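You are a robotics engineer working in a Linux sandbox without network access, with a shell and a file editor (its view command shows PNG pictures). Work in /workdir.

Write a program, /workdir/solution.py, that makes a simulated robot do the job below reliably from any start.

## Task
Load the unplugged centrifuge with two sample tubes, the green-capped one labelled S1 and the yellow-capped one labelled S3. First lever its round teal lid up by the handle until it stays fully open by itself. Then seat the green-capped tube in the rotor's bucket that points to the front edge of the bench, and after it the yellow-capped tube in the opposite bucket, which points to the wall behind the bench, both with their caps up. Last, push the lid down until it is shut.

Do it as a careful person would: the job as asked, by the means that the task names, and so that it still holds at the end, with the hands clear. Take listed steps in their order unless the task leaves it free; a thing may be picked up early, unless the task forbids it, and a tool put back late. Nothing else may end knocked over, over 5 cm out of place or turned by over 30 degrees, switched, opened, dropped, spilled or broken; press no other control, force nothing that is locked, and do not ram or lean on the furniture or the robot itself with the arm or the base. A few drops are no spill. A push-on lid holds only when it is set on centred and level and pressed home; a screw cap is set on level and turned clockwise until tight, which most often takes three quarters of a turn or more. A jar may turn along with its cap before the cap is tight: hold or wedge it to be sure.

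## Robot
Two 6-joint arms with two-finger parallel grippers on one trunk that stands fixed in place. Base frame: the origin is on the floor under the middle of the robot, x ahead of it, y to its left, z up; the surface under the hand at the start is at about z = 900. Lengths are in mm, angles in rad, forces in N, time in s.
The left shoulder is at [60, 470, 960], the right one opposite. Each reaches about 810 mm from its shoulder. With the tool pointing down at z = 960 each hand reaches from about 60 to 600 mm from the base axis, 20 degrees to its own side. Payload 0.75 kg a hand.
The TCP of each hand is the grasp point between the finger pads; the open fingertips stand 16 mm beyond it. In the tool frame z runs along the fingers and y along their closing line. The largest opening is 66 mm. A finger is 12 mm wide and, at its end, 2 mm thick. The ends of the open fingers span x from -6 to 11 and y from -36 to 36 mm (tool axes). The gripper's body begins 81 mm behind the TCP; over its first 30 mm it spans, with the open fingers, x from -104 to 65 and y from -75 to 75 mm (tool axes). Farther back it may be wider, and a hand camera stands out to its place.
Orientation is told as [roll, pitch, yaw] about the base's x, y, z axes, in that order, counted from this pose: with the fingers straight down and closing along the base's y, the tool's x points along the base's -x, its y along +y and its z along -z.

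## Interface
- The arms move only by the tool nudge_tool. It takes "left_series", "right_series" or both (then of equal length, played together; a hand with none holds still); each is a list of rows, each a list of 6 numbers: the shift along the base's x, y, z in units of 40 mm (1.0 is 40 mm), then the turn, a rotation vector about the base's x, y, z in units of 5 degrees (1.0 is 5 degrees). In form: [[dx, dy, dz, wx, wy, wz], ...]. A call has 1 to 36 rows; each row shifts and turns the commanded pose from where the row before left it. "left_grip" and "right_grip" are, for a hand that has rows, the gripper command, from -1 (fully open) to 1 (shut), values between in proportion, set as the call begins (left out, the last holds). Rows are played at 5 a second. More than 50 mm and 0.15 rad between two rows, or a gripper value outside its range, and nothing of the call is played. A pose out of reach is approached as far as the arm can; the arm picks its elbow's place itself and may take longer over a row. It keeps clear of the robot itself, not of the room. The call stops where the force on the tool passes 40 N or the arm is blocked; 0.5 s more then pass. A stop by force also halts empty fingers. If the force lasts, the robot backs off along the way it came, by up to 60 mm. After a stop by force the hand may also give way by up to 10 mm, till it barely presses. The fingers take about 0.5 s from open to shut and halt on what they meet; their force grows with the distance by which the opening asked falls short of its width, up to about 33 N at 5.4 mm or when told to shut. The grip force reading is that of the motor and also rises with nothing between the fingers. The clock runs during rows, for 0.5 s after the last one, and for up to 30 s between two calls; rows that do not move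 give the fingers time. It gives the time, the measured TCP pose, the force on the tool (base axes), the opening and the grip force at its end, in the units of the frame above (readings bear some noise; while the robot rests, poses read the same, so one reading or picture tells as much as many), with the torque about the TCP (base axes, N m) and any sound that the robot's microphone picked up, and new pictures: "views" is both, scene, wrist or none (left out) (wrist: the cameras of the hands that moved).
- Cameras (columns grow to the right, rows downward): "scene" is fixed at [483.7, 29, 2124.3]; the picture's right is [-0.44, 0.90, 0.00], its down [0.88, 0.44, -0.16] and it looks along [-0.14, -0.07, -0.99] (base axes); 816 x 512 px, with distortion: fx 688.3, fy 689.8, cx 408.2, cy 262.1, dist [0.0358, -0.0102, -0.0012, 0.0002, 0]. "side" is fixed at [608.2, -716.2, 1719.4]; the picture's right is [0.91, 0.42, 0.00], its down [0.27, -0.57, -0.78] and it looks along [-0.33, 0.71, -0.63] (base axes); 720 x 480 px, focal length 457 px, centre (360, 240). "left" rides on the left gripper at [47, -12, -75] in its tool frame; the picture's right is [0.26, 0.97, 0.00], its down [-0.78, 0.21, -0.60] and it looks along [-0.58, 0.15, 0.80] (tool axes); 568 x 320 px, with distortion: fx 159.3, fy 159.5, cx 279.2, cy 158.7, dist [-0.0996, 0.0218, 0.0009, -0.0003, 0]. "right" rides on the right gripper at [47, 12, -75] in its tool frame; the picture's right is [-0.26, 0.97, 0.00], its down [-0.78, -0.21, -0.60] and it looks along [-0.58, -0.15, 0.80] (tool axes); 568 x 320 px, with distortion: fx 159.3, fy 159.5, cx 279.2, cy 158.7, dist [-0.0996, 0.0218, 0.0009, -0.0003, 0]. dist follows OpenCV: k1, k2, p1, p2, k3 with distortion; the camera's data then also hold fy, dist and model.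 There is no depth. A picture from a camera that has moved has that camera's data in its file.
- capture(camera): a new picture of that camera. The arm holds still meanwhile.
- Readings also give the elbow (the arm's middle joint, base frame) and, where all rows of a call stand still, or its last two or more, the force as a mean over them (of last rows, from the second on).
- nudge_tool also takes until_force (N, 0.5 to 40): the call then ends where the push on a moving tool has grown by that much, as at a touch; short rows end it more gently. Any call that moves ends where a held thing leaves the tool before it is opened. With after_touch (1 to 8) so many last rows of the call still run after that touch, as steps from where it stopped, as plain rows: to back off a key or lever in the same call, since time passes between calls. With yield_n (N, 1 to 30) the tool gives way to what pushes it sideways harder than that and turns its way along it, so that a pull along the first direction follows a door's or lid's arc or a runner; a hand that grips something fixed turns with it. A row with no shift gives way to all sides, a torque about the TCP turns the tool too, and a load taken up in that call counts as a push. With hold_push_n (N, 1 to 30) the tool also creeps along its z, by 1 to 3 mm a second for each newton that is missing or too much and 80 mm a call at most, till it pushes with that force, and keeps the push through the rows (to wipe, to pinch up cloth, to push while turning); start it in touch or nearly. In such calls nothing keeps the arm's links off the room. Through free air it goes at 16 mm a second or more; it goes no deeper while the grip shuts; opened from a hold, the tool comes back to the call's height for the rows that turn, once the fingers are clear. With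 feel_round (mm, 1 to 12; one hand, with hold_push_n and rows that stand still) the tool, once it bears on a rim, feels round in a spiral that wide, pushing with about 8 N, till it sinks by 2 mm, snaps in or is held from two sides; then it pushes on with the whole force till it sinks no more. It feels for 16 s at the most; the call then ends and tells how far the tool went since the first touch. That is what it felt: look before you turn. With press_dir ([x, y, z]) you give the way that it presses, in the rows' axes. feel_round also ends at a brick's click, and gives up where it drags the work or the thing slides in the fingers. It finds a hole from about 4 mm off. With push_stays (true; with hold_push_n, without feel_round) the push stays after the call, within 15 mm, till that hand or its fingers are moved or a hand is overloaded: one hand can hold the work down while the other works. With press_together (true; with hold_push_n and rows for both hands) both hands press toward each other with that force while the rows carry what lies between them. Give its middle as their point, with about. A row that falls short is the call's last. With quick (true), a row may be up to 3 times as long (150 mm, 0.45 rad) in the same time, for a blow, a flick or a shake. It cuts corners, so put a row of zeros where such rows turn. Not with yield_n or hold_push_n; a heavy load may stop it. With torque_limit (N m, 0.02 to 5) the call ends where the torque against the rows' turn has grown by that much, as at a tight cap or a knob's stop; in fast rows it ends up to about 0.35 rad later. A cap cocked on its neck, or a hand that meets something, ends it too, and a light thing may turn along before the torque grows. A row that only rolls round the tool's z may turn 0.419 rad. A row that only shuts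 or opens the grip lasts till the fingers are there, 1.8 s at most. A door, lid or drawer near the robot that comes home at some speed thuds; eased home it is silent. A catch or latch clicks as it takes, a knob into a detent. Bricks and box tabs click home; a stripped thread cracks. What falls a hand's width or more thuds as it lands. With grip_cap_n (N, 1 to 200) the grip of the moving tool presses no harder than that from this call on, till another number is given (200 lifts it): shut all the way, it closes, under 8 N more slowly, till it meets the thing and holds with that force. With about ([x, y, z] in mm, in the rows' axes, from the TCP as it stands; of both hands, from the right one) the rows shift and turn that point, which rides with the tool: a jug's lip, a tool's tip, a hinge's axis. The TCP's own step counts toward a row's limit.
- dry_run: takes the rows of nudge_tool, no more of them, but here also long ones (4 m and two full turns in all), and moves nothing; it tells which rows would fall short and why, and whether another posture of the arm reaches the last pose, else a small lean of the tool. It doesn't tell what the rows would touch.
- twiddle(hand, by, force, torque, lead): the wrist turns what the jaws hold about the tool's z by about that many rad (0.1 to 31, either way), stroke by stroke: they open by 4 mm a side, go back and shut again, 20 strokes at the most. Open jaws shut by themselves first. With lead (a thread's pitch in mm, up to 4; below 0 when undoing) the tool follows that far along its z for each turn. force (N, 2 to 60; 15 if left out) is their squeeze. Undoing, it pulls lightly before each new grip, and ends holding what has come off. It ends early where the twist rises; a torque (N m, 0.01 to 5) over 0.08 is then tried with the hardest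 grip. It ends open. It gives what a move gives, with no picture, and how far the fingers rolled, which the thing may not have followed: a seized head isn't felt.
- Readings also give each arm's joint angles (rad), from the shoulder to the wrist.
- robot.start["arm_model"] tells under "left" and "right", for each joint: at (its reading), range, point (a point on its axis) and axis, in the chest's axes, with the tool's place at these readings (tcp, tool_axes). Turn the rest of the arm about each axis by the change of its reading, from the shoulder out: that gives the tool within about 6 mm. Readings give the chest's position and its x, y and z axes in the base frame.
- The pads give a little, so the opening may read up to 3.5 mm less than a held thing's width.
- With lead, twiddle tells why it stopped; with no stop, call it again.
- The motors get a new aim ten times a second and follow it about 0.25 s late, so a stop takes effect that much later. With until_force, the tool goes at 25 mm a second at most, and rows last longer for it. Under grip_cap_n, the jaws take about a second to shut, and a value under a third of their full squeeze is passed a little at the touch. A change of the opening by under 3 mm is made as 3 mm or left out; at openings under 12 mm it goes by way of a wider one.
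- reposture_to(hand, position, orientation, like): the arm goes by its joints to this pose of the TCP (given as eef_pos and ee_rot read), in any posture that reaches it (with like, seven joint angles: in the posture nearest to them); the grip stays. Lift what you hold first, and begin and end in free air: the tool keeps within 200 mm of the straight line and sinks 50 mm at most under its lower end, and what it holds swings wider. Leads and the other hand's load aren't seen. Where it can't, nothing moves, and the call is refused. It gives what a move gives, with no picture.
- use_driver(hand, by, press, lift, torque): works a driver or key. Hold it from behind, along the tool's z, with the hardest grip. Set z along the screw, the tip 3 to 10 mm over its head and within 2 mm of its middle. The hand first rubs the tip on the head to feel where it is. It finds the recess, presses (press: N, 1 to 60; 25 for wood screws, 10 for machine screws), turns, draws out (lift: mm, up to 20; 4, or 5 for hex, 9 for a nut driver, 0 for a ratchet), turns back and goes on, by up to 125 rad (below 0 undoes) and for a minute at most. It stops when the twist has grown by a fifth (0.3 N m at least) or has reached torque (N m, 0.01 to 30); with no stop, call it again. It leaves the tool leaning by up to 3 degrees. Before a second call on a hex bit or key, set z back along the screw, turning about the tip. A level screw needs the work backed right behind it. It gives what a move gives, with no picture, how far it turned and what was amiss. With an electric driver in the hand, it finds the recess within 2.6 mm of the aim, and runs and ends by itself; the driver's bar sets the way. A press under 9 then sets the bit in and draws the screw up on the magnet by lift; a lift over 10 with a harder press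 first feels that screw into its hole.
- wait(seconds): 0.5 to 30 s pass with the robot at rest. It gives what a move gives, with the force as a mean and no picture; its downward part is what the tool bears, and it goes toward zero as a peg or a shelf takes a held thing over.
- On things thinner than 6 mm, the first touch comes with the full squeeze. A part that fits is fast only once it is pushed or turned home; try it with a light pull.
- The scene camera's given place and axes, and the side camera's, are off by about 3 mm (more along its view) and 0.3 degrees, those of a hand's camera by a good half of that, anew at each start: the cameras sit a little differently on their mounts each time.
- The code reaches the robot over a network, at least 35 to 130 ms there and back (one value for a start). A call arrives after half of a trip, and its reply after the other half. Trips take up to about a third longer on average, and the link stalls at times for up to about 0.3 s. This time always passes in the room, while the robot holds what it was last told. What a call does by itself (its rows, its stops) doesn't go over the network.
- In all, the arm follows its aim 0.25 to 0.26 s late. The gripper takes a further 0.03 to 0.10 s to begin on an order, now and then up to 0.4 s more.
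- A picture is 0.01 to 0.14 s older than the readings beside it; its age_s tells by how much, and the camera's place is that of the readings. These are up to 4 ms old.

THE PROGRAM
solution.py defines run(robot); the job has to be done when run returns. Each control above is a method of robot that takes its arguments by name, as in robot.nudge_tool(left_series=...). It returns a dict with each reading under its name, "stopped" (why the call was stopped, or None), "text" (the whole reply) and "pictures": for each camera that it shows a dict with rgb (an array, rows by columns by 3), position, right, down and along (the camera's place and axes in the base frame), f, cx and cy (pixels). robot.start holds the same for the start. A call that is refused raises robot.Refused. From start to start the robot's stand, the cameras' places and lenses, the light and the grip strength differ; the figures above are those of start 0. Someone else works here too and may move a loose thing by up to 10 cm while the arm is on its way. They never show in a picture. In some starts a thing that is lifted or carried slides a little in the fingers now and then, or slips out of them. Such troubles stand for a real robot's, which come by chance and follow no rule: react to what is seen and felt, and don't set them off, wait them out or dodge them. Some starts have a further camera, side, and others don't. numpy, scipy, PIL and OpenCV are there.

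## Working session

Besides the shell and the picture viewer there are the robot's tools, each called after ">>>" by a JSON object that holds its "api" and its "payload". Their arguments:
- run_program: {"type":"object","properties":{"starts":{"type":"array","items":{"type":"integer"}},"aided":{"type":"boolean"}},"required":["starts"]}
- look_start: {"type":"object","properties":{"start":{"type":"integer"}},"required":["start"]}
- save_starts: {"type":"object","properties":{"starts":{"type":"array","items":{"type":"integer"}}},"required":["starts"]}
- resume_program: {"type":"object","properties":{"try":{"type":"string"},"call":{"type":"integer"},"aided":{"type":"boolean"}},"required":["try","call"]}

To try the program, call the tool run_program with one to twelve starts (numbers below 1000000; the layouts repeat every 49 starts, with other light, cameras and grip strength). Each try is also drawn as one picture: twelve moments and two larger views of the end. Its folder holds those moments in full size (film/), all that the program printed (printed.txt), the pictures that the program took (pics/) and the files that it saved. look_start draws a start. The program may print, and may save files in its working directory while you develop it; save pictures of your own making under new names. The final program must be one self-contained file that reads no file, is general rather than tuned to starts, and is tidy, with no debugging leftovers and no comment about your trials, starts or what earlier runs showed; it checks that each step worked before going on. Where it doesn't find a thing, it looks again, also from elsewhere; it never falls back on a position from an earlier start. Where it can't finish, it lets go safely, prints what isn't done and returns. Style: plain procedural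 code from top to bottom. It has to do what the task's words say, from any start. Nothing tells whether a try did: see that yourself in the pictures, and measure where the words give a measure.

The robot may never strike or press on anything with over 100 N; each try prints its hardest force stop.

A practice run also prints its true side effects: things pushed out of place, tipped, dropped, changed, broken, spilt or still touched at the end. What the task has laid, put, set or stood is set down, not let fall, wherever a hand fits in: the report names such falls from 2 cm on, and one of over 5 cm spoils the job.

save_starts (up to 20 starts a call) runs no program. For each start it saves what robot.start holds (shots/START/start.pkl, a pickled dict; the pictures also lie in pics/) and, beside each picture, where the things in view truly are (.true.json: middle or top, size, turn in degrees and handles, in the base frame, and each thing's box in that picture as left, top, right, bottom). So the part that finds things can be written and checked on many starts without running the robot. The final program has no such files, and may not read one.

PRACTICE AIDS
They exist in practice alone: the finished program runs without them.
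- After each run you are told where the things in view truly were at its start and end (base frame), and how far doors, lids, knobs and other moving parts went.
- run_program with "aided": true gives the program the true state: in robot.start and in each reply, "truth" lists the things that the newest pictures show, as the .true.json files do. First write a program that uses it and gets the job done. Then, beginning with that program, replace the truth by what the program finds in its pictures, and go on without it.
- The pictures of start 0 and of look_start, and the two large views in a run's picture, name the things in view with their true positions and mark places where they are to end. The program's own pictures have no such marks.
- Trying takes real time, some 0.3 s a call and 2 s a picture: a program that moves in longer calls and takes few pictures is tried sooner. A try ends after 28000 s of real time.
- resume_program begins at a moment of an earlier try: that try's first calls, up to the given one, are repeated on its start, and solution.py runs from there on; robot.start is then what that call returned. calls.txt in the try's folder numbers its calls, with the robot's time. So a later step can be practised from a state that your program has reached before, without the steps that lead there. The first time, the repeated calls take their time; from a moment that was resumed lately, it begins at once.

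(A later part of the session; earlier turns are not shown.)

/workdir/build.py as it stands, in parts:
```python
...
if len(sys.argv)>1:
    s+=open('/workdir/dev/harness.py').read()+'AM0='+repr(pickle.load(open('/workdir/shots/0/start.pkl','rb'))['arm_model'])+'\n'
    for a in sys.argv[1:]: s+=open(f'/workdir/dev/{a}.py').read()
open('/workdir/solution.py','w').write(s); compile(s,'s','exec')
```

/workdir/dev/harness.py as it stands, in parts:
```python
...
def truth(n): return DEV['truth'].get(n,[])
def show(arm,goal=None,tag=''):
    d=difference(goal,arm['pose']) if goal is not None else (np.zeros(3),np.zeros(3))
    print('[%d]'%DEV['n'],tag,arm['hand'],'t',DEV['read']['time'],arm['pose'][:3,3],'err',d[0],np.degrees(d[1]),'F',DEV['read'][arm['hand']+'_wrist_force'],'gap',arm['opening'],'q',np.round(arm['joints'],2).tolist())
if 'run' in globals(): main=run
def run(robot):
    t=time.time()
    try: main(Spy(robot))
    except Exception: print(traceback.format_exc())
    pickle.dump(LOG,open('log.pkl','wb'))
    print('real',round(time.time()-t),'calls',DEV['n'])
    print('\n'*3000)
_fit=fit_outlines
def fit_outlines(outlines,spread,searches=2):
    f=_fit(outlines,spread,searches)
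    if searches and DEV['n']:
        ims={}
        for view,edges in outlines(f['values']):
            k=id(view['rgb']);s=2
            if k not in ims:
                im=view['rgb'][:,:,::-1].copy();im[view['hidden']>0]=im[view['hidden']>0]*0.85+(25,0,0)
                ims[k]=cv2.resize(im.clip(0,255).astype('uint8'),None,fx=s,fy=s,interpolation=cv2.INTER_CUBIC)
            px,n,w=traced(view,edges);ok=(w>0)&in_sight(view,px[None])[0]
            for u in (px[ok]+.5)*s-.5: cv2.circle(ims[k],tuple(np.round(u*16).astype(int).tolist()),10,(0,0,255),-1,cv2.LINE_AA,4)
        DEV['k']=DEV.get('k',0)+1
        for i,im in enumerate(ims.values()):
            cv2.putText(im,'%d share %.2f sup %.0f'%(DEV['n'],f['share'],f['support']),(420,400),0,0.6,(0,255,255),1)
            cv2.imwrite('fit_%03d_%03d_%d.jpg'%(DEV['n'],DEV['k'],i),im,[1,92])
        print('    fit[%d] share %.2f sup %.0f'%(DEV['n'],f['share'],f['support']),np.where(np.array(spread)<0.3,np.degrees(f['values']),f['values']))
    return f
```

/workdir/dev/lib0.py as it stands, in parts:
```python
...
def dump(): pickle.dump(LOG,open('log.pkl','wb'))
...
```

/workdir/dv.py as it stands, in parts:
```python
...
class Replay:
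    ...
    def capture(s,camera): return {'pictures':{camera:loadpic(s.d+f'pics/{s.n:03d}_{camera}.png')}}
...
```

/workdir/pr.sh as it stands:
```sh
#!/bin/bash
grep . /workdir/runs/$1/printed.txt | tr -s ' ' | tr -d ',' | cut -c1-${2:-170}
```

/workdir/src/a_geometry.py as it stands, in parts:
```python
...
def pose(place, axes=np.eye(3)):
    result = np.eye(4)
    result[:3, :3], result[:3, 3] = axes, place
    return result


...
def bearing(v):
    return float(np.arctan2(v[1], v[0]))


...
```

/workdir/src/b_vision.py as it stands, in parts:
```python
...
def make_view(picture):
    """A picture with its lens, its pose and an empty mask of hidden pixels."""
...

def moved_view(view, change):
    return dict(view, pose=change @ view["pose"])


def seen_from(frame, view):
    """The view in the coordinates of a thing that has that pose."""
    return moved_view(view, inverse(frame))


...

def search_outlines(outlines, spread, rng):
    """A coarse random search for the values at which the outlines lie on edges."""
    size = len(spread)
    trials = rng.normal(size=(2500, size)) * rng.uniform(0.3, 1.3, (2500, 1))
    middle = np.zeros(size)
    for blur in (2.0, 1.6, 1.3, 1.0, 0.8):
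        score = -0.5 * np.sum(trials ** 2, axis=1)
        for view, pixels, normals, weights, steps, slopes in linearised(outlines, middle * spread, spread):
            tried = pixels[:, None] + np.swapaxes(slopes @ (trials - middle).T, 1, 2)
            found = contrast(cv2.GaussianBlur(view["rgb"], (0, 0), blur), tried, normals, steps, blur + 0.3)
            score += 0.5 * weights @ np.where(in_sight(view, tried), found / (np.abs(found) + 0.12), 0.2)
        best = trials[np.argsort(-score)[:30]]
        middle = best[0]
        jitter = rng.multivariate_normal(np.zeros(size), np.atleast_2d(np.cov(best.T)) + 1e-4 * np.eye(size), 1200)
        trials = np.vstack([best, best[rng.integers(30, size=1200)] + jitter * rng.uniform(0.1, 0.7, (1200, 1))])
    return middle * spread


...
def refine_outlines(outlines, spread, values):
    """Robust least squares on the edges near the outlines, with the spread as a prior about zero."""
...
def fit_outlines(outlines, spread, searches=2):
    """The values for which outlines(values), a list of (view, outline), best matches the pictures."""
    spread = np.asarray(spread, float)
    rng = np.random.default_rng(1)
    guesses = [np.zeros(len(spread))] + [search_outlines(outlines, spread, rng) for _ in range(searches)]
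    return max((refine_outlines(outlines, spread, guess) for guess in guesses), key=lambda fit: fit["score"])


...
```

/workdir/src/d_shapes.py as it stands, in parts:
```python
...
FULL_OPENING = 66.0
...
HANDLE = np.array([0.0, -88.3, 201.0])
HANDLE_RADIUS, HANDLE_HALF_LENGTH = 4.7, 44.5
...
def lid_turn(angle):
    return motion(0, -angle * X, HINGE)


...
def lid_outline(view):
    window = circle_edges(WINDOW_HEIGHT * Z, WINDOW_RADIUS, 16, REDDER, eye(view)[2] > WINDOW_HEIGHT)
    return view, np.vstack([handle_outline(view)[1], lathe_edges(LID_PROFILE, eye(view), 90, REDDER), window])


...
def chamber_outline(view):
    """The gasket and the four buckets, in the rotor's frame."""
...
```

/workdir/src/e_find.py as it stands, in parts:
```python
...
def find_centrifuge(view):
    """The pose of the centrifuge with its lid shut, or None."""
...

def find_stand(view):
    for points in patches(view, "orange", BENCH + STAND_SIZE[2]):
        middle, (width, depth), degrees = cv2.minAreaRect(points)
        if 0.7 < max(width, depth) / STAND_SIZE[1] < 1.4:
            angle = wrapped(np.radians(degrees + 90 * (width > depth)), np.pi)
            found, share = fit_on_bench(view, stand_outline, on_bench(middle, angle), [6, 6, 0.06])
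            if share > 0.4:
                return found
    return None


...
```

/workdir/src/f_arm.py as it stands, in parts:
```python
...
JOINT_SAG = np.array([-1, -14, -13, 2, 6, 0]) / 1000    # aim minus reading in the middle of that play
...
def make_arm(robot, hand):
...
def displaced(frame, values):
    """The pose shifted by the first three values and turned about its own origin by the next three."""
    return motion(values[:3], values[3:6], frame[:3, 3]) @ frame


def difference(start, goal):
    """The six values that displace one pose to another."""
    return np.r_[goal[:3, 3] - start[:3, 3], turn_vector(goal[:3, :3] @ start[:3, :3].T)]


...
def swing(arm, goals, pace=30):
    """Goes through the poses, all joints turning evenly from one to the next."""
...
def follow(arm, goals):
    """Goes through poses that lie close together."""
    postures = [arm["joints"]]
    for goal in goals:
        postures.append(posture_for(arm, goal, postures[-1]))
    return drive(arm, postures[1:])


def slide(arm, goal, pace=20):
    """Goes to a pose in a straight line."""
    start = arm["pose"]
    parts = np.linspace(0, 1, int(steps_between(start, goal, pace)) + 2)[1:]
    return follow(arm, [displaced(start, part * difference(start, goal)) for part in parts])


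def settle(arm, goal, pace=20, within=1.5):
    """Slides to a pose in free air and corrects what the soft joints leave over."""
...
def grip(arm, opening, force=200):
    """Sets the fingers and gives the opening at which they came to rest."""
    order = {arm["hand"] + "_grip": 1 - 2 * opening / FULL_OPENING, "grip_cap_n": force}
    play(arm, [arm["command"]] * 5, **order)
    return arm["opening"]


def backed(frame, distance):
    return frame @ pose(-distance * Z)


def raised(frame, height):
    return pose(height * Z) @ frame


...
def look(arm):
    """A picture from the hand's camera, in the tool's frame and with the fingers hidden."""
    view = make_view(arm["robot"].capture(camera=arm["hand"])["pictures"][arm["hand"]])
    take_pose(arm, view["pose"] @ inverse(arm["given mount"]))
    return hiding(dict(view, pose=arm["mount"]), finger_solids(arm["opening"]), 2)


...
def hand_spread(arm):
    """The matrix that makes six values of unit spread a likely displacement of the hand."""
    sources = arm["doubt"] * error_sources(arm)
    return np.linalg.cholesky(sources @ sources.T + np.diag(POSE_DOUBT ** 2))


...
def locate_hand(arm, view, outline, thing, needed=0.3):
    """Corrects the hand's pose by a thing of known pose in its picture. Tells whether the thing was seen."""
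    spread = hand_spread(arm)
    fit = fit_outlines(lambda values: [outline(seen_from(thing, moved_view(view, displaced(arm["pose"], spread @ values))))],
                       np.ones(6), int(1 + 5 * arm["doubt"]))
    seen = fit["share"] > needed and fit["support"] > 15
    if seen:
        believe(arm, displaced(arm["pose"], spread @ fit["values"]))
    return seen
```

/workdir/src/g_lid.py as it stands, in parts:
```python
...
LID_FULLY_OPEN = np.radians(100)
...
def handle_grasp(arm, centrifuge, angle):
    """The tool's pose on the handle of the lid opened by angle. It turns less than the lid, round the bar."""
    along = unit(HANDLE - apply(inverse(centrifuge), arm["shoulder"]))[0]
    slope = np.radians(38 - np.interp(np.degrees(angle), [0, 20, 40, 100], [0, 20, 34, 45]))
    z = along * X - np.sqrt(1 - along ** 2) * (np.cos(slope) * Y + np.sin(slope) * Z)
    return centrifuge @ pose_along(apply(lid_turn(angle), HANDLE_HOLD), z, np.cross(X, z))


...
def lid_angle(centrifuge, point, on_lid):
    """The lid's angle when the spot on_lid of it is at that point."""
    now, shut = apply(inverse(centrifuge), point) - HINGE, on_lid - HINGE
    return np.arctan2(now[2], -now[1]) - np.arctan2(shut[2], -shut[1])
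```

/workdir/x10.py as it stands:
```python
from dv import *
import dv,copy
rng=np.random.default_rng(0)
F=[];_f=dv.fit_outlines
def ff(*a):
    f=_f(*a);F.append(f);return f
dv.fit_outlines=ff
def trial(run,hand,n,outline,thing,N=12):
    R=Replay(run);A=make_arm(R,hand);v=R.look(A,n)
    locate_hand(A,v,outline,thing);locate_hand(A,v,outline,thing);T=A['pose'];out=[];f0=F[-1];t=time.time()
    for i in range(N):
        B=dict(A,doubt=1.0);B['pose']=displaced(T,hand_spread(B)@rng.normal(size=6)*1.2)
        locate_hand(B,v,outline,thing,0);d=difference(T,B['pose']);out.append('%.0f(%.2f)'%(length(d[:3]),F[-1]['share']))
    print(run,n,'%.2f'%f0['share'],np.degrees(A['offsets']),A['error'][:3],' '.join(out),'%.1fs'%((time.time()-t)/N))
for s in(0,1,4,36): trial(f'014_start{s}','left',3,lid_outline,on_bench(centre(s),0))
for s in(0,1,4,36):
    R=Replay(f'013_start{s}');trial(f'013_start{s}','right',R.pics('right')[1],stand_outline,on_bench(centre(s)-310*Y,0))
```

```bash
cd /workdir && python - <<'E'
s=open('src/b_vision.py').read()
s=s.replace('''def search_outlines(outlines, spread, rng):
    """A coarse random search for the values at which the outlines lie on edges."""
    size = len(spread)
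    trials = rng.normal(size=(2500, size)) * rng.uniform(0.3, 1.3, (2500, 1))
    middle = np.zeros(size)
    for blur in (2.0, 1.6, 1.3, 1.0, 0.8):''','''def search_outlines(outlines, spread, values, first_blur, rng):
    """A coarse random search round the values for those at which the outlines lie on edges."""
    size, middle = len(spread), values / spread
    trials = middle + rng.normal(size=(2500, size)) * rng.uniform(0.3, 1.3, (2500, 1))
    for blur in np.geomspace(first_blur, 0.8, 5):''')
s=s.replace('''    guesses = [np.zeros(len(spread))] + [search_outlines(outlines, spread, rng) for _ in range(searches)]
    return max((refine_outlines(outlines, spread, guess) for guess in guesses), key=lambda fit: fit["score"])
''','''    best = refine_outlines(outlines, spread, np.zeros(len(spread)))
    for search in range(searches):
        guess = search_outlines(outlines, spread, best["values"] * (search % 3 == 2), 2.0 + 1.5 * (search % 2), rng)
        best = max(best, refine_outlines(outlines, spread, guess), key=lambda fit: fit["score"])
    return best
''')
open('src/b_vision.py','w').write(s)
s=open('src/f_arm.py').read()
s=s.replace('''    spread = hand_spread(arm)
    fit = fit_outlines(lambda values: [outline(seen_from(thing, moved_view(view, displaced(arm["pose"], spread @ values))))],
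                       np.ones(6), int(1 + 5 * arm["doubt"]))
    seen = fit["share"] > needed and fit["support"] > 15
    if seen:
        believe(arm, displaced(arm["pose"], spread @ fit["values"]))
''','''    spread = hand_spread(arm)

    def tool(values):
        return displaced(arm["pose"], spread @ values)

    fit = fit_outlines(lambda values: [outline(seen_from(thing, moved_view(view, tool(values))))],
                       np.ones(6), int(1 + 11 * arm["doubt"]))
    seen = fit["share"] > needed and fit["support"] > 15
    if seen:
        believe(arm, tool(fit["values"]))
''')
open('src/f_arm.py','w').write(s)
s=open('src/e_find.py').read()
s=s.replace('''def find_stand(view):''','''def refind_open_centrifuge(view, machine):
    """Updates the centrifuge's pose, its lid's angle and its rotor's pose. Tells whether they were seen."""
    def state(values):
        shift = [values[0], values[1], 0, 0, 0]
        return {"body": displaced(machine["body"], np.r_[shift, values[2]]), "lid": machine["lid"] + values[3],
                "rotor": displaced(machine["rotor"], np.r_[shift, values[4]])}

    def outlines(values):
        now = state(values)
        return [lid_outline(seen_from(now["body"] @ lid_turn(now["lid"]), view)),
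                chamber_outline(seen_from(now["rotor"], view))]

    fit = fit_outlines(outlines, [6, 6, 0.05, 0.08, 0.2], 4)
    if fit["share"] > 0.4:
        machine.update(state(fit["values"]))
    return fit["share"] > 0.4


def find_stand(view):''')
open('src/e_find.py','w').write(s)
s=open('src/g_lid.py').read()
s=s.replace("[0, 20, 40, 100], [0, 20, 34, 45]","[0, 5, 25, 45, 100], [0, 0, 20, 34, 45]")
s+='''

def grasp_handle(arm, machine):
    grasp, lid = handle_grasp(arm, machine["body"], machine["lid"]), machine["body"] @ lid_turn(machine["lid"])
    grip(arm, FULL_OPENING)
    for height in (25, 60):
        swing(arm, [raised(backed(grasp, 100), height)])
        if locate_hand(arm, look(arm), lid_outline, lid):
            break
    settle(arm, raised(backed(grasp, 45), 10), within=4)
    if not locate_hand(arm, look(arm), lid_outline, lid):
        return False
    grip(arm, 32)
    settle(arm, grasp, 10, 2.5)
    return grip(arm, 0, 25) > HANDLE_RADIUS


def lever_lid(arm, machine):
    """Leads the handle along its arc until the lid is fully open or the handle is lost."""
    body, arm["sag"] = machine["body"], JOINT_SAG.copy()
    aim = machine["lid"]
    for _ in range(12):
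        lack = LID_FULLY_OPEN - machine["lid"]
        if lack < np.radians(0.8) or arm["opening"] < HANDLE_RADIUS or aim > LID_FULLY_OPEN + np.radians(2):
            break
        step = min(lack - 0.06, 0.6) if lack > 0.1 else min(lack, 0.03)
        angles = np.linspace(aim, aim + step, int(step / 0.02) + 2)[1:]
        stopped = follow(arm, [handle_grasp(arm, body, angle) for angle in angles])
        machine["lid"] = lid_angle(body, arm["pose"][:3, 3], HANDLE)
        aim = machine["lid"] if stopped else angles[-1]
        DBG(arm, handle_grasp(arm, body, machine["lid"]), 'aim %.1f lid %.1f' % (np.degrees(aim), np.degrees(machine["lid"])))


def open_lid(arm, machine):
    if grasp_handle(arm, machine):
        lever_lid(arm, machine)
    slide(arm, arm["pose"])
    grip(arm, 32)
    slide(arm, backed(arm["pose"], 70), 12)
    return refind_open_centrifuge(scene_view(arm["robot"]), machine)
'''
open('src/g_lid.py','w').write(s)
s=open('src/b_vision.py').read()
s=s.replace('''def moved_view(''','''def scene_view(robot):
    return make_view(robot.capture(camera="scene")["pictures"]["scene"])


def moved_view(''')
open('src/b_vision.py','w').write(s)
s=open('dev/harness.py').read()
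a=s.index('def show');b=s.index("if 'run' in")
s=s[:a]+'''def show(arm,goal=None,tag=''):
    d=difference(goal,arm['pose']) if goal is not None else np.zeros(6)
    print('[%d]'%DEV['n'],tag,arm['hand'][0],'t',DEV['read']['time'],arm['pose'][:3,3],*(('err',d[:3],np.degrees(d[3:])) if goal is not None else ()),'F',np.round(DEV['read'][arm['hand']+'_wrist_force']),'gap',arm['opening'],'q',np.round(arm['joints'],2).tolist())
DBG=show
def checkpoint(name,**kw):
    st={k:({a:b for a,b in v.items() if a!='robot'} if isinstance(v,dict) else v) for k,v in kw.items()}
    pickle.dump(st,open('state_%s.pkl'%name,'wb'));print('CHECKPOINT',name,DEV['n'])
def restored(robot):
    st=pickle.loads(STATE)
    for v in st.values():
        if isinstance(v,dict) and 'hand' in v: v['robot']=robot
    return st
_believe=believe
def believe(arm,tool):
    d=difference(arm['pose'],tool);_believe(arm,tool)
    print('    believe',arm['hand'][0],d[:3],np.degrees(d[3:]),'offsets',np.degrees(arm['offsets']),arm['error'][:3])
'''+s[b:]
open('dev/harness.py','w').write(s)
s=open('build.py').read()
s=s.replace("    for a in sys.argv[1:]: s+=open(f'/workdir/dev/{a}.py').read()","    for a in sys.argv[1:]: s+=('STATE='+repr(open(a,'rb').read())+'\\n') if a.endswith('.pkl') else open(f'/workdir/dev/{a}.py').read()\nelse: s=''.join(l for l in s.splitlines(True) if not l.lstrip().startswith('DBG'))")
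open('build.py','w').write(s)
E
cat > dev/p3.py <<'E'
def main(robot):
    R=make_arm(robot,'right');L=make_arm(robot,'left')
    c=find_centrifuge(make_view(robot.start['pictures']['scene']));print(c[:3,3])
    M={'body':c,'rotor':c,'lid':0.0}
    print(open_lid(L,M));print(M['body'][:3,3],np.degrees([bearing(M['body'][:3,0]),M['lid'],bearing(M['rotor'][:3,0])]))
    checkpoint('open',L=L,R=R,M=M)
E
python x10.py; python build.py p3
```

```text
014_start0 3 0.48 [-0.1  0.1 -0.2 -0.2  0.4 -5.9] [ 1.6 -0.4  1.2] 1(0.48) 1(0.47) 1(0.47) 1(0.48) 0(0.48) 1(0.48) 1(0.48) 1(0.48) 1(0.48) 1(0.47) 1(0.48) 1(0.48) 2.0s
014_start1 3 0.56 [ 2.2 -0.5 -0.5 -1.6 -0.9 -3.6] [-2.2 -1.   0.8] 1(0.56) 1(0.55) 17(0.36) 0(0.55) 1(0.56) 1(0.56) 1(0.56) 2(0.55) 1(0.56) 2(0.55) 3(0.55) 20(0.36) 2.1s
014_start4 3 0.50 [-0.8  0.1 -0.1  0.8  0.4 -1.3] [2.3 0.4 1. ] 0(0.49) 2(0.49) 0(0.50) 2(0.50) 2(0.49) 1(0.49) 0(0.50) 4(0.46) 0(0.50) 1(0.49) 0(0.49) 0(0.50) 1.9s
014_start36 3 0.62 [-0.9 -0.2 -0.4  1.9  0.5 -0.7] [1.8 0.4 1.7] 1(0.61) 1(0.61) 1(0.62) 2(0.60) 1(0.61) 1(0.61) 0(0.62) 3(0.58) 1(0.62) 0(0.62) 1(0.63) 1(0.61) 2.1s
013_start0 6 0.79 [-0.9 -0.1  0.   3.   0.2 -0. ] [ 0.6 -1.4  0. ] 0(0.80) 0(0.79) 1(0.80) 0(0.79) 0(0.79) 0(0.79) 0(0.80) 0(0.79) 0(0.79) 0(0.79) 0(0.80) 0(0.79) 1.7s
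013_start1 5 0.76 [ 0.4  0.   0.  -1.1  0.2 -1.7] [0.2 0.5 0.2] 0(0.75) 0(0.76) 0(0.76) 0(0.76) 0(0.76) 0(0.76) 0(0.76) 0(0.75) 0(0.75) 0(0.76) 1(0.75) 1(0.76) 1.7s
013_start4 6 0.78 [-0.9 -0.1 -0.   3.1 -0.  -1.7] [ 0.6 -1.5 -0.1] 1(0.78) 1(0.78) 0(0.78) 0(0.78) 0(0.78) 0(0.78) 0(0.78) 1(0.78) 0(0.78) 0(0.78) 0(0.78) 0(0.78) 1.6s
013_start36 8 0.70 [ 0.3 -0.  -0.  -0.4 -0.1  1.1] [-0.3  0.3 -0.1] 1(0.70) 1(0.70) 1(0.69) 1(0.69) 0(0.70) 1(0.69) 0(0.69) 0(0.70) 1(0.69) 0(0.70) 0(0.70) 1(0.70) 1.7s
```

>>> {"api": "run_program", "payload": {"starts": [1,36,0,19], "aided": true}}

```text
start 1: the program ran to its end; ended at 55 s after 21 calls; force stops 0; side effects: none; picture: runs/015_start1/film.png
truly, at the start (base frame, mm): centrifuge lid middle [590.0, 101.0, 1063.0], turned to -0.0 degrees (shut 0.0, open 100.0); sample tube middle [572.0, -150.0, 938.0], turned -90.0 degrees; sample tube middle [572.0, -270.0, 938.0], turned -90.0 degrees; notebook cover middle [540.0, 550.0, 912.0], turned to -0.0 degrees (shut 0.0, open 175.0); notebook middle [540.0, 550.0, 905.0], turned -90.0 degrees; tube cap middle [543.0, -270.0, 938.0], turned -90.0 degrees; bench centrifuge cord middle [607.0, 378.0, 911.0]
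truly, at the end (base frame, mm): centrifuge lid middle [590.0, 263.0, 1187.0], turned to 100.0 degrees (shut 0.0, open 100.0); sample tube middle [572.0, -150.0, 938.0], turned -90.0 degrees; left centrifuge bucket top [535.0, 100.0, 980.0], turned 0.0 degrees; sample tube middle [572.0, -270.0, 938.0], turned -90.0 degrees; right centrifuge bucket top [645.0, 100.0, 980.0], turned 0.0 degrees; bench centrifuge cord middle [607.0, 378.0, 911.0]; tube cap middle [543.0, -270.0, 938.0], turned -90.0 degrees; centrifuge rotor middle [590.0, 100.0, 994.0], turned to 0.0 degrees (shut 0.0, open 360.0); notebook cover middle [540.0, 550.0, 912.0], turned to -0.0 degrees (shut 0.0, open 175.0); notebook middle [540.0, 550.0, 905.0], turned -90.0 degrees; bench centrifuge middle [590.0, 102.0, 976.0], turned 0.0 degrees; marker pen middle [700.0, 550.0, 909.0], turned -90.0 degrees
truly, parts that move: centrifuge lid turns from 0 (shut) to 100 (open) degrees: -0 at the start, -0 to 100 on the way, 100 at the end; notebook cover turns from 0 (shut) to 175 (open) degrees: -0 at the start, -0 to -0 on the way, -0 at the end; centrifuge rotor turns from 0 (shut) to 360 (open) degrees: -0 at the start, -0 to -0 on the way, 0 at the end; centrifuge start button slides from 0 (shut) to 3 (open) mm: -0 at the start, -0 to -0 on the way, -0 at the end; centrifuge stop button slides from 0 (shut) to 3 (open) mm: -0 at the start, -0 to -0 on the way, -0 at the end; centrifuge mains switch turns from -12 (shut) to 12 (open) degrees: -12 at the start, -12 to -12 on the way, -12 at the end

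start 36: the program ran to its end; ended at 56 s after 21 calls; force stops 0; side effects: none; picture: runs/015_start36/film.png
truly, at the start (base frame, mm): centrifuge lid middle [540.0, 51.0, 1063.0], turned to -0.0 degrees (shut 0.0, open 100.0); sample tube middle [522.0, -200.0, 938.0], turned -90.0 degrees; sample tube middle [522.0, -320.0, 938.0], turned -90.0 degrees; notebook cover middle [490.0, 500.0, 912.0], turned to -0.0 degrees (shut 0.0, open 175.0); notebook middle [490.0, 500.0, 905.0], turned -90.0 degrees; tube cap middle [493.0, -320.0, 938.0], turned -90.0 degrees; bench centrifuge cord middle [557.0, 328.0, 911.0]; tube cap middle [493.0, -200.0, 938.0], turned -90.0 degrees; tube stand middle [540.0, -260.0, 915.0], turned -90.0 degrees; marker pen middle [650.0, 500.0, 909.0], turned -90.0 degrees
truly, at the end (base frame, mm): centrifuge lid middle [539.0, 216.0, 1187.0], turned to 100.0 degrees (shut 0.0, open 100.0); sample tube middle [522.0, -200.0, 938.0], turned -90.0 degrees; left centrifuge bucket top [488.0, 51.0, 980.0], turned 2.0 degrees; sample tube middle [522.0, -320.0, 938.0], turned -90.0 degrees; right centrifuge bucket top [598.0, 54.0, 980.0], turned 2.0 degrees; tube cap middle [493.0, -320.0, 938.0], turned -90.0 degrees; bench centrifuge cord middle [557.0, 327.0, 911.0]; centrifuge rotor middle [543.0, 53.0, 994.0], turned to 0.1 degrees (shut 0.0, open 360.0); tube cap middle [493.0, -200.0, 938.0], turned -90.0 degrees; tube stand middle [540.0, -260.0, 915.0], turned -90.0 degrees; notebook cover middle [490.0, 500.0, 912.0], turned to -0.0 degrees (shut 0.0, open 175.0); notebook middle [490.0, 500.0, 905.0], turned -90.0 degrees; bench centrifuge middle [543.0, 54.0, 976.0], turned 1.0 degrees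; marker pen middle [650.0, 500.0, 909.0], turned -90.0 degrees
truly, parts that move: centrifuge lid turns from 0 (shut) to 100 (open) degrees: -0 at the start, -0 to 100 on the way, 100 at the end; notebook cover turns from 0 (shut) to 175 (open) degrees: -0 at the start, -0 to -0 on the way, -0 at the end; centrifuge rotor turns from 0 (shut) to 360 (open) degrees: -0 at the start, -0 to 0.2 on the way, 0.1 at the end; centrifuge start button slides from 0 (shut) to 3 (open) mm: -0 at the start, -0 to -0 on the way, -0 at the end; centrifuge stop button slides from 0 (shut) to 3 (open) mm: -0 at the start, -0 to -0 on the way, -0 at the end; centrifuge mains switch turns from -12 (shut) to 12 (open) degrees: -12 at the start, -12 to -12 on the way, -12 at the end

start 0: the program ran to its end; ended at 48 s after 18 calls; force stops 0; side effects: none; picture: runs/015_start0/film.png
truly, at the start (base frame, mm): centrifuge lid middle [440.0, 51.0, 1063.0], turned to -0.0 degrees (shut 0.0, open 100.0); sample tube middle [422.0, -200.0, 938.0], turned -90.0 degrees; left centrifuge bucket top [385.0, 50.0, 980.0], turned 0.0 degrees; sample tube middle [422.0, -320.0, 938.0], turned -90.0 degrees; notebook cover middle [390.0, 500.0, 912.0], turned to -0.0 degrees (shut 0.0, open 175.0); notebook middle [390.0, 500.0, 905.0], turned -90.0 degrees; tube cap middle [393.0, -320.0, 938.0], turned -90.0 degrees; bench centrifuge cord middle [457.0, 328.0, 911.0]; tube stand middle [440.0, -260.0, 915.0], turned -90.0 degrees; marker pen middle [550.0, 500.0, 909.0], turned -90.0 degrees; tube cap middle [393.0, -200.0, 938.0], turned -90.0 degrees
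truly, at the end (base frame, mm): centrifuge lid middle [438.0, 216.0, 1187.0], turned to 100.0 degrees (shut 0.0, open 100.0); sample tube middle [422.0, -200.0, 938.0], turned -90.0 degrees; left centrifuge bucket top [389.0, 51.0, 980.0], turned 2.0 degrees; sample tube middle [422.0, -320.0, 938.0], turned -90.0 degrees; right centrifuge bucket top [499.0, 56.0, 980.0], turned 2.0 degrees; tube cap middle [393.0, -320.0, 938.0], turned -90.0 degrees; tube stand middle [440.0, -260.0, 915.0], turned -90.0 degrees; tube cap middle [393.0, -200.0, 938.0], turned -90.0 degrees; bench centrifuge cord middle [457.0, 327.0, 911.0]; centrifuge rotor middle [444.0, 53.0, 994.0], turned to 0.5 degrees (shut 0.0, open 360.0); notebook cover middle [390.0, 500.0, 912.0], turned to -0.0 degrees (shut 0.0, open 175.0); notebook middle [390.0, 500.0, 905.0], turned -90.0 degrees; bench centrifuge middle [444.0, 55.0, 976.0], turned 2.0 degrees; marker pen middle [550.0, 500.0, 909.0], turned -90.0 degrees
truly, parts that move: centrifuge lid turns from 0 (shut) to 100 (open) degrees: -0 at the start, -0 to 100 on the way, 100 at the end; notebook cover turns from 0 (shut) to 175 (open) degrees: -0 at the start, -0 to -0 on the way, -0 at the end; centrifuge rotor turns from 0 (shut) to 360 (open) degrees: -0 at the start, -0.1 to 0.5 on the way, 0.5 at the end; centrifuge start button slides from 0 (shut) to 3 (open) mm: -0 at the start, -0 to -0 on the way, -0 at the end; centrifuge stop button slides from 0 (shut) to 3 (open) mm: -0 at the start, -0 to -0 on the way, -0 at the end; centrifuge mains switch turns from -12 (shut) to 12 (open) degrees: -12 at the start, -12 to -12 on the way, -12 at the end

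start 19: the program ran to its end; ended at 54 s after 20 calls; force stops 0; side effects: none; picture: runs/015_start19/film.png
truly, at the start (base frame, mm): centrifuge lid middle [590.0, 101.0, 1063.0], turned to -0.0 degrees (shut 0.0, open 100.0); sample tube middle [572.0, -150.0, 938.0], turned -90.0 degrees; sample tube middle [572.0, -270.0, 938.0], turned -90.0 degrees; notebook cover middle [540.0, 550.0, 912.0], turned to -0.0 degrees (shut 0.0, open 175.0); notebook middle [540.0, 550.0, 905.0], turned -90.0 degrees; tube cap middle [543.0, -270.0, 938.0], turned -90.0 degrees; bench centrifuge cord middle [607.0, 378.0, 911.0]
truly, at the end (base frame, mm): centrifuge lid middle [590.0, 262.0, 1187.0], turned to 99.6 degrees (shut 0.0, open 100.0); sample tube middle [572.0, -150.0, 938.0], turned -90.0 degrees; left centrifuge bucket top [535.0, 100.0, 980.0], turned 0.0 degrees; sample tube middle [572.0, -270.0, 938.0], turned -90.0 degrees; right centrifuge bucket top [645.0, 100.0, 980.0], turned 0.0 degrees; bench centrifuge cord middle [607.0, 378.0, 911.0]; tube cap middle [543.0, -270.0, 938.0], turned -90.0 degrees; centrifuge rotor middle [590.0, 100.0, 994.0], turned to 0.0 degrees (shut 0.0, open 360.0); notebook cover middle [540.0, 550.0, 912.0], turned to -0.0 degrees (shut 0.0, open 175.0); notebook middle [540.0, 550.0, 905.0], turned -90.0 degrees; bench centrifuge middle [590.0, 102.0, 976.0], turned 0.0 degrees; marker pen middle [700.0, 550.0, 909.0], turned -90.0 degrees
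truly, parts that move: centrifuge lid turns from 0 (shut) to 100 (open) degrees: -0 at the start, -0 to 99.6 on the way, 99.6 at the end; notebook cover turns from 0 (shut) to 175 (open) degrees: -0 at the start, -0 to -0 on the way, -0 at the end; centrifuge rotor turns from 0 (shut) to 360 (open) degrees: -0 at the start, -0 to -0 on the way, 0 at the end; centrifuge start button slides from 0 (shut) to 3 (open) mm: -0 at the start, -0 to -0 on the way, -0 at the end; centrifuge stop button slides from 0 (shut) to 3 (open) mm: -0 at the start, -0 to -0 on the way, -0 at the end; centrifuge mains switch turns from -12 (shut) to 12 (open) degrees: -12 at the start, -12 to -12 on the way, -12 at the end
```

```bash
cd /workdir && sed -i "s/,np.where(np.array(spread)<0.3,np.degrees(f\['values'\]),f\['values'\]))/,f['values']\/spread)/" dev/harness.py; for s in 1 36 0 19; do ./pr.sh 015_start$s 120; done
```

```text
[587.8 98.9 900. ]
 fit[3] share 0.55 sup 55 [-1.7 -0.3 1. 1.2 -0.5 0.4]
 believe l [-18.7 -17.7 13.1] [ 2.6 -4.5 -3.6] offsets [ 2.4 -0.5 -0.5 -1.6 -0.7 -3.4] [-2.6 -1. 0.8]
 fit[5] share 0.59 sup 59 [ 0.8 0.3 -1. -0.9 -0.1 0.7]
 believe l [ 2.1 1.6 -2.8] [-0.6 0.3 0.7] offsets [ 2.1 -0.4 -0.3 -1.7 -0.9 -2.4] [-2.5 -1.1 0.2]
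[13] aim 34.4 lid 28.9 l t 33.9 [ 570. 58. 1204.2] err [-2.9 -1.5 1.2] [-2.8 1.8 -0.8] F [ 22. -20. 4.] gap 9.6 q [0.6 0
[14] aim 68.8 lid 67.2 l t 41.0 [ 568.5 185.7 1286.8] err [-4.1 -1.6 7.8] [-0.8 -0.2 -0.6] F [14. -8. 5.] gap 9.6 q [0.3
[15] aim 98.1 lid 97.2 l t 47.0 [ 570.1 307.8 1283. ] err [-2.3 3.6 11. ] [-0.4 -1. 0.5] F [16. -3. 10.] gap 9.6 q [0.04
[16] aim 99.8 lid 98.7 l t 48.2 [ 570.3 313.9 1281.5] err [-2. 4.1 11.3] [-0.5 -1. 0.4] F [ 6. -3. 9.] gap 9.6 q [0.02 0
[17] aim 101.2 lid 99.3 l t 49.5 [ 570. 316.3 1280.6] err [-2.4 4.2 11.3] [-0.7 -1.1 0.2] F [16. -6. 16.] gap 9.6 q [0.0
 fit[21] share 0.76 sup 333 [-0.4 -0.2 0.1 0.7 -0.2]
True
[587.4 98.7 900. ] [ 0.2 99.9 -0. ]
CHECKPOINT open 21
real 78 calls 21
[536.2 51. 900. ]
 fit[3] share 0.61 sup 69 [ 0.1 0.5 0.3 -0.2 0.7 -0.3]
 believe l [1.8 5.2 3. ] [-0.5 1.8 0.5] offsets [-0.5 -0.3 -0.2 1.2 0.8 0.3] [0.3 1. 1.2]
 fit[5] share 0.59 sup 59 [ 0.2 0.2 -0.4 -0.2 0. -0.1]
 believe l [ 0.5 0.6 -1.2] [-0.1 0.1 0. ] offsets [-0.6 -0.2 -0.2 1.3 0.7 0.4] [0.3 1.2 1. ]
[13] aim 34.4 lid 30.6 l t 34.2 [ 517.7 14.4 1209.2] err [-3.8 -1.5 1.3] [-2. 1.2 -0.5] F [ 23. -23. 7.] gap 8.2 q [0.78
[14] aim 68.8 lid 66.6 l t 41.3 [ 516.6 136.4 1280.8] err [-3.8 -0.5 2.3] [-0.5 0.4 -0.8] F [ 16. -15. 4.] gap 7.3 q [0.
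[15] aim 98.7 lid 96.6 l t 47.5 [ 516.6 253.4 1270.6] err [-2.7 -0.7 -2.2] [-0.5 0.3 -0.5] F [ 14. -10. 4.] gap 6.8 q [0
[16] aim 100.4 lid 97.2 l t 48.8 [ 515.9 255.7 1270. ] err [-3.3 -0.7 -2. ] [-0.4 0. -0.9] F [ 23. -18. 8.] gap 6.8 q [0
[17] aim 102.1 lid 97.9 l t 50.0 [ 513.9 258.3 1269.8] err [-5.3 -0.5 -1.4] [-0.5 -0.2 -1.6] F [ 28. -22. 11.] gap 6.8 q
 fit[21] share 0.62 sup 283 [2.8 2.4 0.9 2. 1.1]
True
[539. 53.4 900. ] [ 1.5 99.9 1.7]
CHECKPOINT open 21
real 80 calls 21
[437.3 50.3 900. ]
 fit[3] share 0.46 sup 54 [-0. 0.2 0.1 1.1 0.1 -0.8]
 believe l [-0.2 1.6 1.3] [ 3.9 -3.2 -3.3] offsets [ 0.1 -0.1 -0.1 -0.3 0.4 -5.4] [0.4 0.7 0.8]
 fit[5] share 0.50 sup 50 [-0.4 0.4 0.1 0.2 0.5 -0.1]
 believe l [-1.2 0.7 0.2] [ 0.2 0.3 -0.1] offsets [ 0.2 -0.2 -0.1 -0. 0.7 -5.5] [0.1 1.1 1.1]
[9] aim 34.4 lid 32.1 l t 25.9 [ 421.2 18.4 1213.3] err [-1.2 -0.9 0.9] [-1. 0.7 0.4] F [ 19. -21. 6.] gap 7.4 q [0.88 0
[10] aim 68.8 lid 67.2 l t 33.0 [ 420. 138.1 1281.7] err [-1.8 -0.6 2.7] [-0.2 0.2 -0.4] F [ 13. -15. 6.] gap 6.9 q [0.6
[11] aim 98.1 lid 97.0 l t 39.0 [ 420.1 254.6 1271.2] err [-1.1 -0.3 -1. ] [ 0.3 0.4 -0.5] F [14. -9. 1.] gap 6.4 q [0.2
[12] aim 99.8 lid 98.0 l t 40.2 [ 419.9 258.4 1270.1] err [-1.3 -0.3 -0.9] [-0.1 0.1 -0.5] F [ 20. -16. 6.] gap 6.4 q [0
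[13] aim 101.5 lid 98.7 l t 41.3 [ 418.8 261.1 1269.4] err [-2.4 -0.3 -0.7] [-0.4 0.2 -1.1] F [ 26. -21. 10.] gap 6.4 q 
[14] aim 102.8 lid 99.8 l t 42.5 [ 418. 265.3 1268.5] err [-3.1 -0.1 -0.1] [-0.4 0.1 -1.1] F [ 25. -22. 10.] gap 6.4 q [
 fit[18] share 0.77 sup 351 [3.5 3.2 1.3 0.4 2.1]
True
[440.7 53.5 900. ] [ 1.6 100.2 2.4]
CHECKPOINT open 18
real 73 calls 18
[587.7 103.2 900. ]
 fit[3] share 0.51 sup 62 [ 0.9 1. -0.2 -0.8 1.1 -0.8]
 believe l [10.4 16.5 -4.5] [-2. 4.6 2.2] offsets [-1.8 -0.1 0.1 2.6 1.5 1.6] [1.8 2.3 0.9]
 fit[5] share 0.51 sup 52 [ 0.2 0.1 -0. 0.2 0.6 0.3]
 believe l [ 0.5 0.6 -0.1] [0.2 0.4 0.3] offsets [-1.8 -0.1 0.1 2.6 1.8 1.7] [2. 2. 1.3]
[13] aim 34.4 lid 28.0 l t 34.0 [ 570.2 62.9 1198.9] err [-2.8 1.5 -1.2] [-3.2 2.1 -0.6] F [ 19. -17. -0.] gap 9.9 q [0.
[14] aim 68.8 lid 64.4 l t 41.0 [ 568.8 181.4 1273.9] err [-3.4 0.6 -2.6] [-0.7 0.9 -1.5] F [ 13. -14. 2.] gap 9.9 q [0.
[15] aim 100.9 lid 98.0 l t 47.8 [ 568.4 309.9 1266.4] err [-2.9 -1.6 -4.6] [-0.6 0.8 -1.5] F [13. -9. 3.] gap 9.9 q [0.
[16] aim 102.6 lid 99.8 l t 49.0 [ 568.2 316.5 1264.2] err [-3.1 -1.7 -4.4] [-0.2 0.7 -1.4] F [10. -8. 1.] gap 9.9 q [0.
 fit[20] share 0.69 sup 312 [-0.3 -0.2 0.4 -0.5 -0.2]
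True
[587.4 103. 900. ] [ 0.7 99.3 0.2]
CHECKPOINT open 20
real 77 calls 20
```

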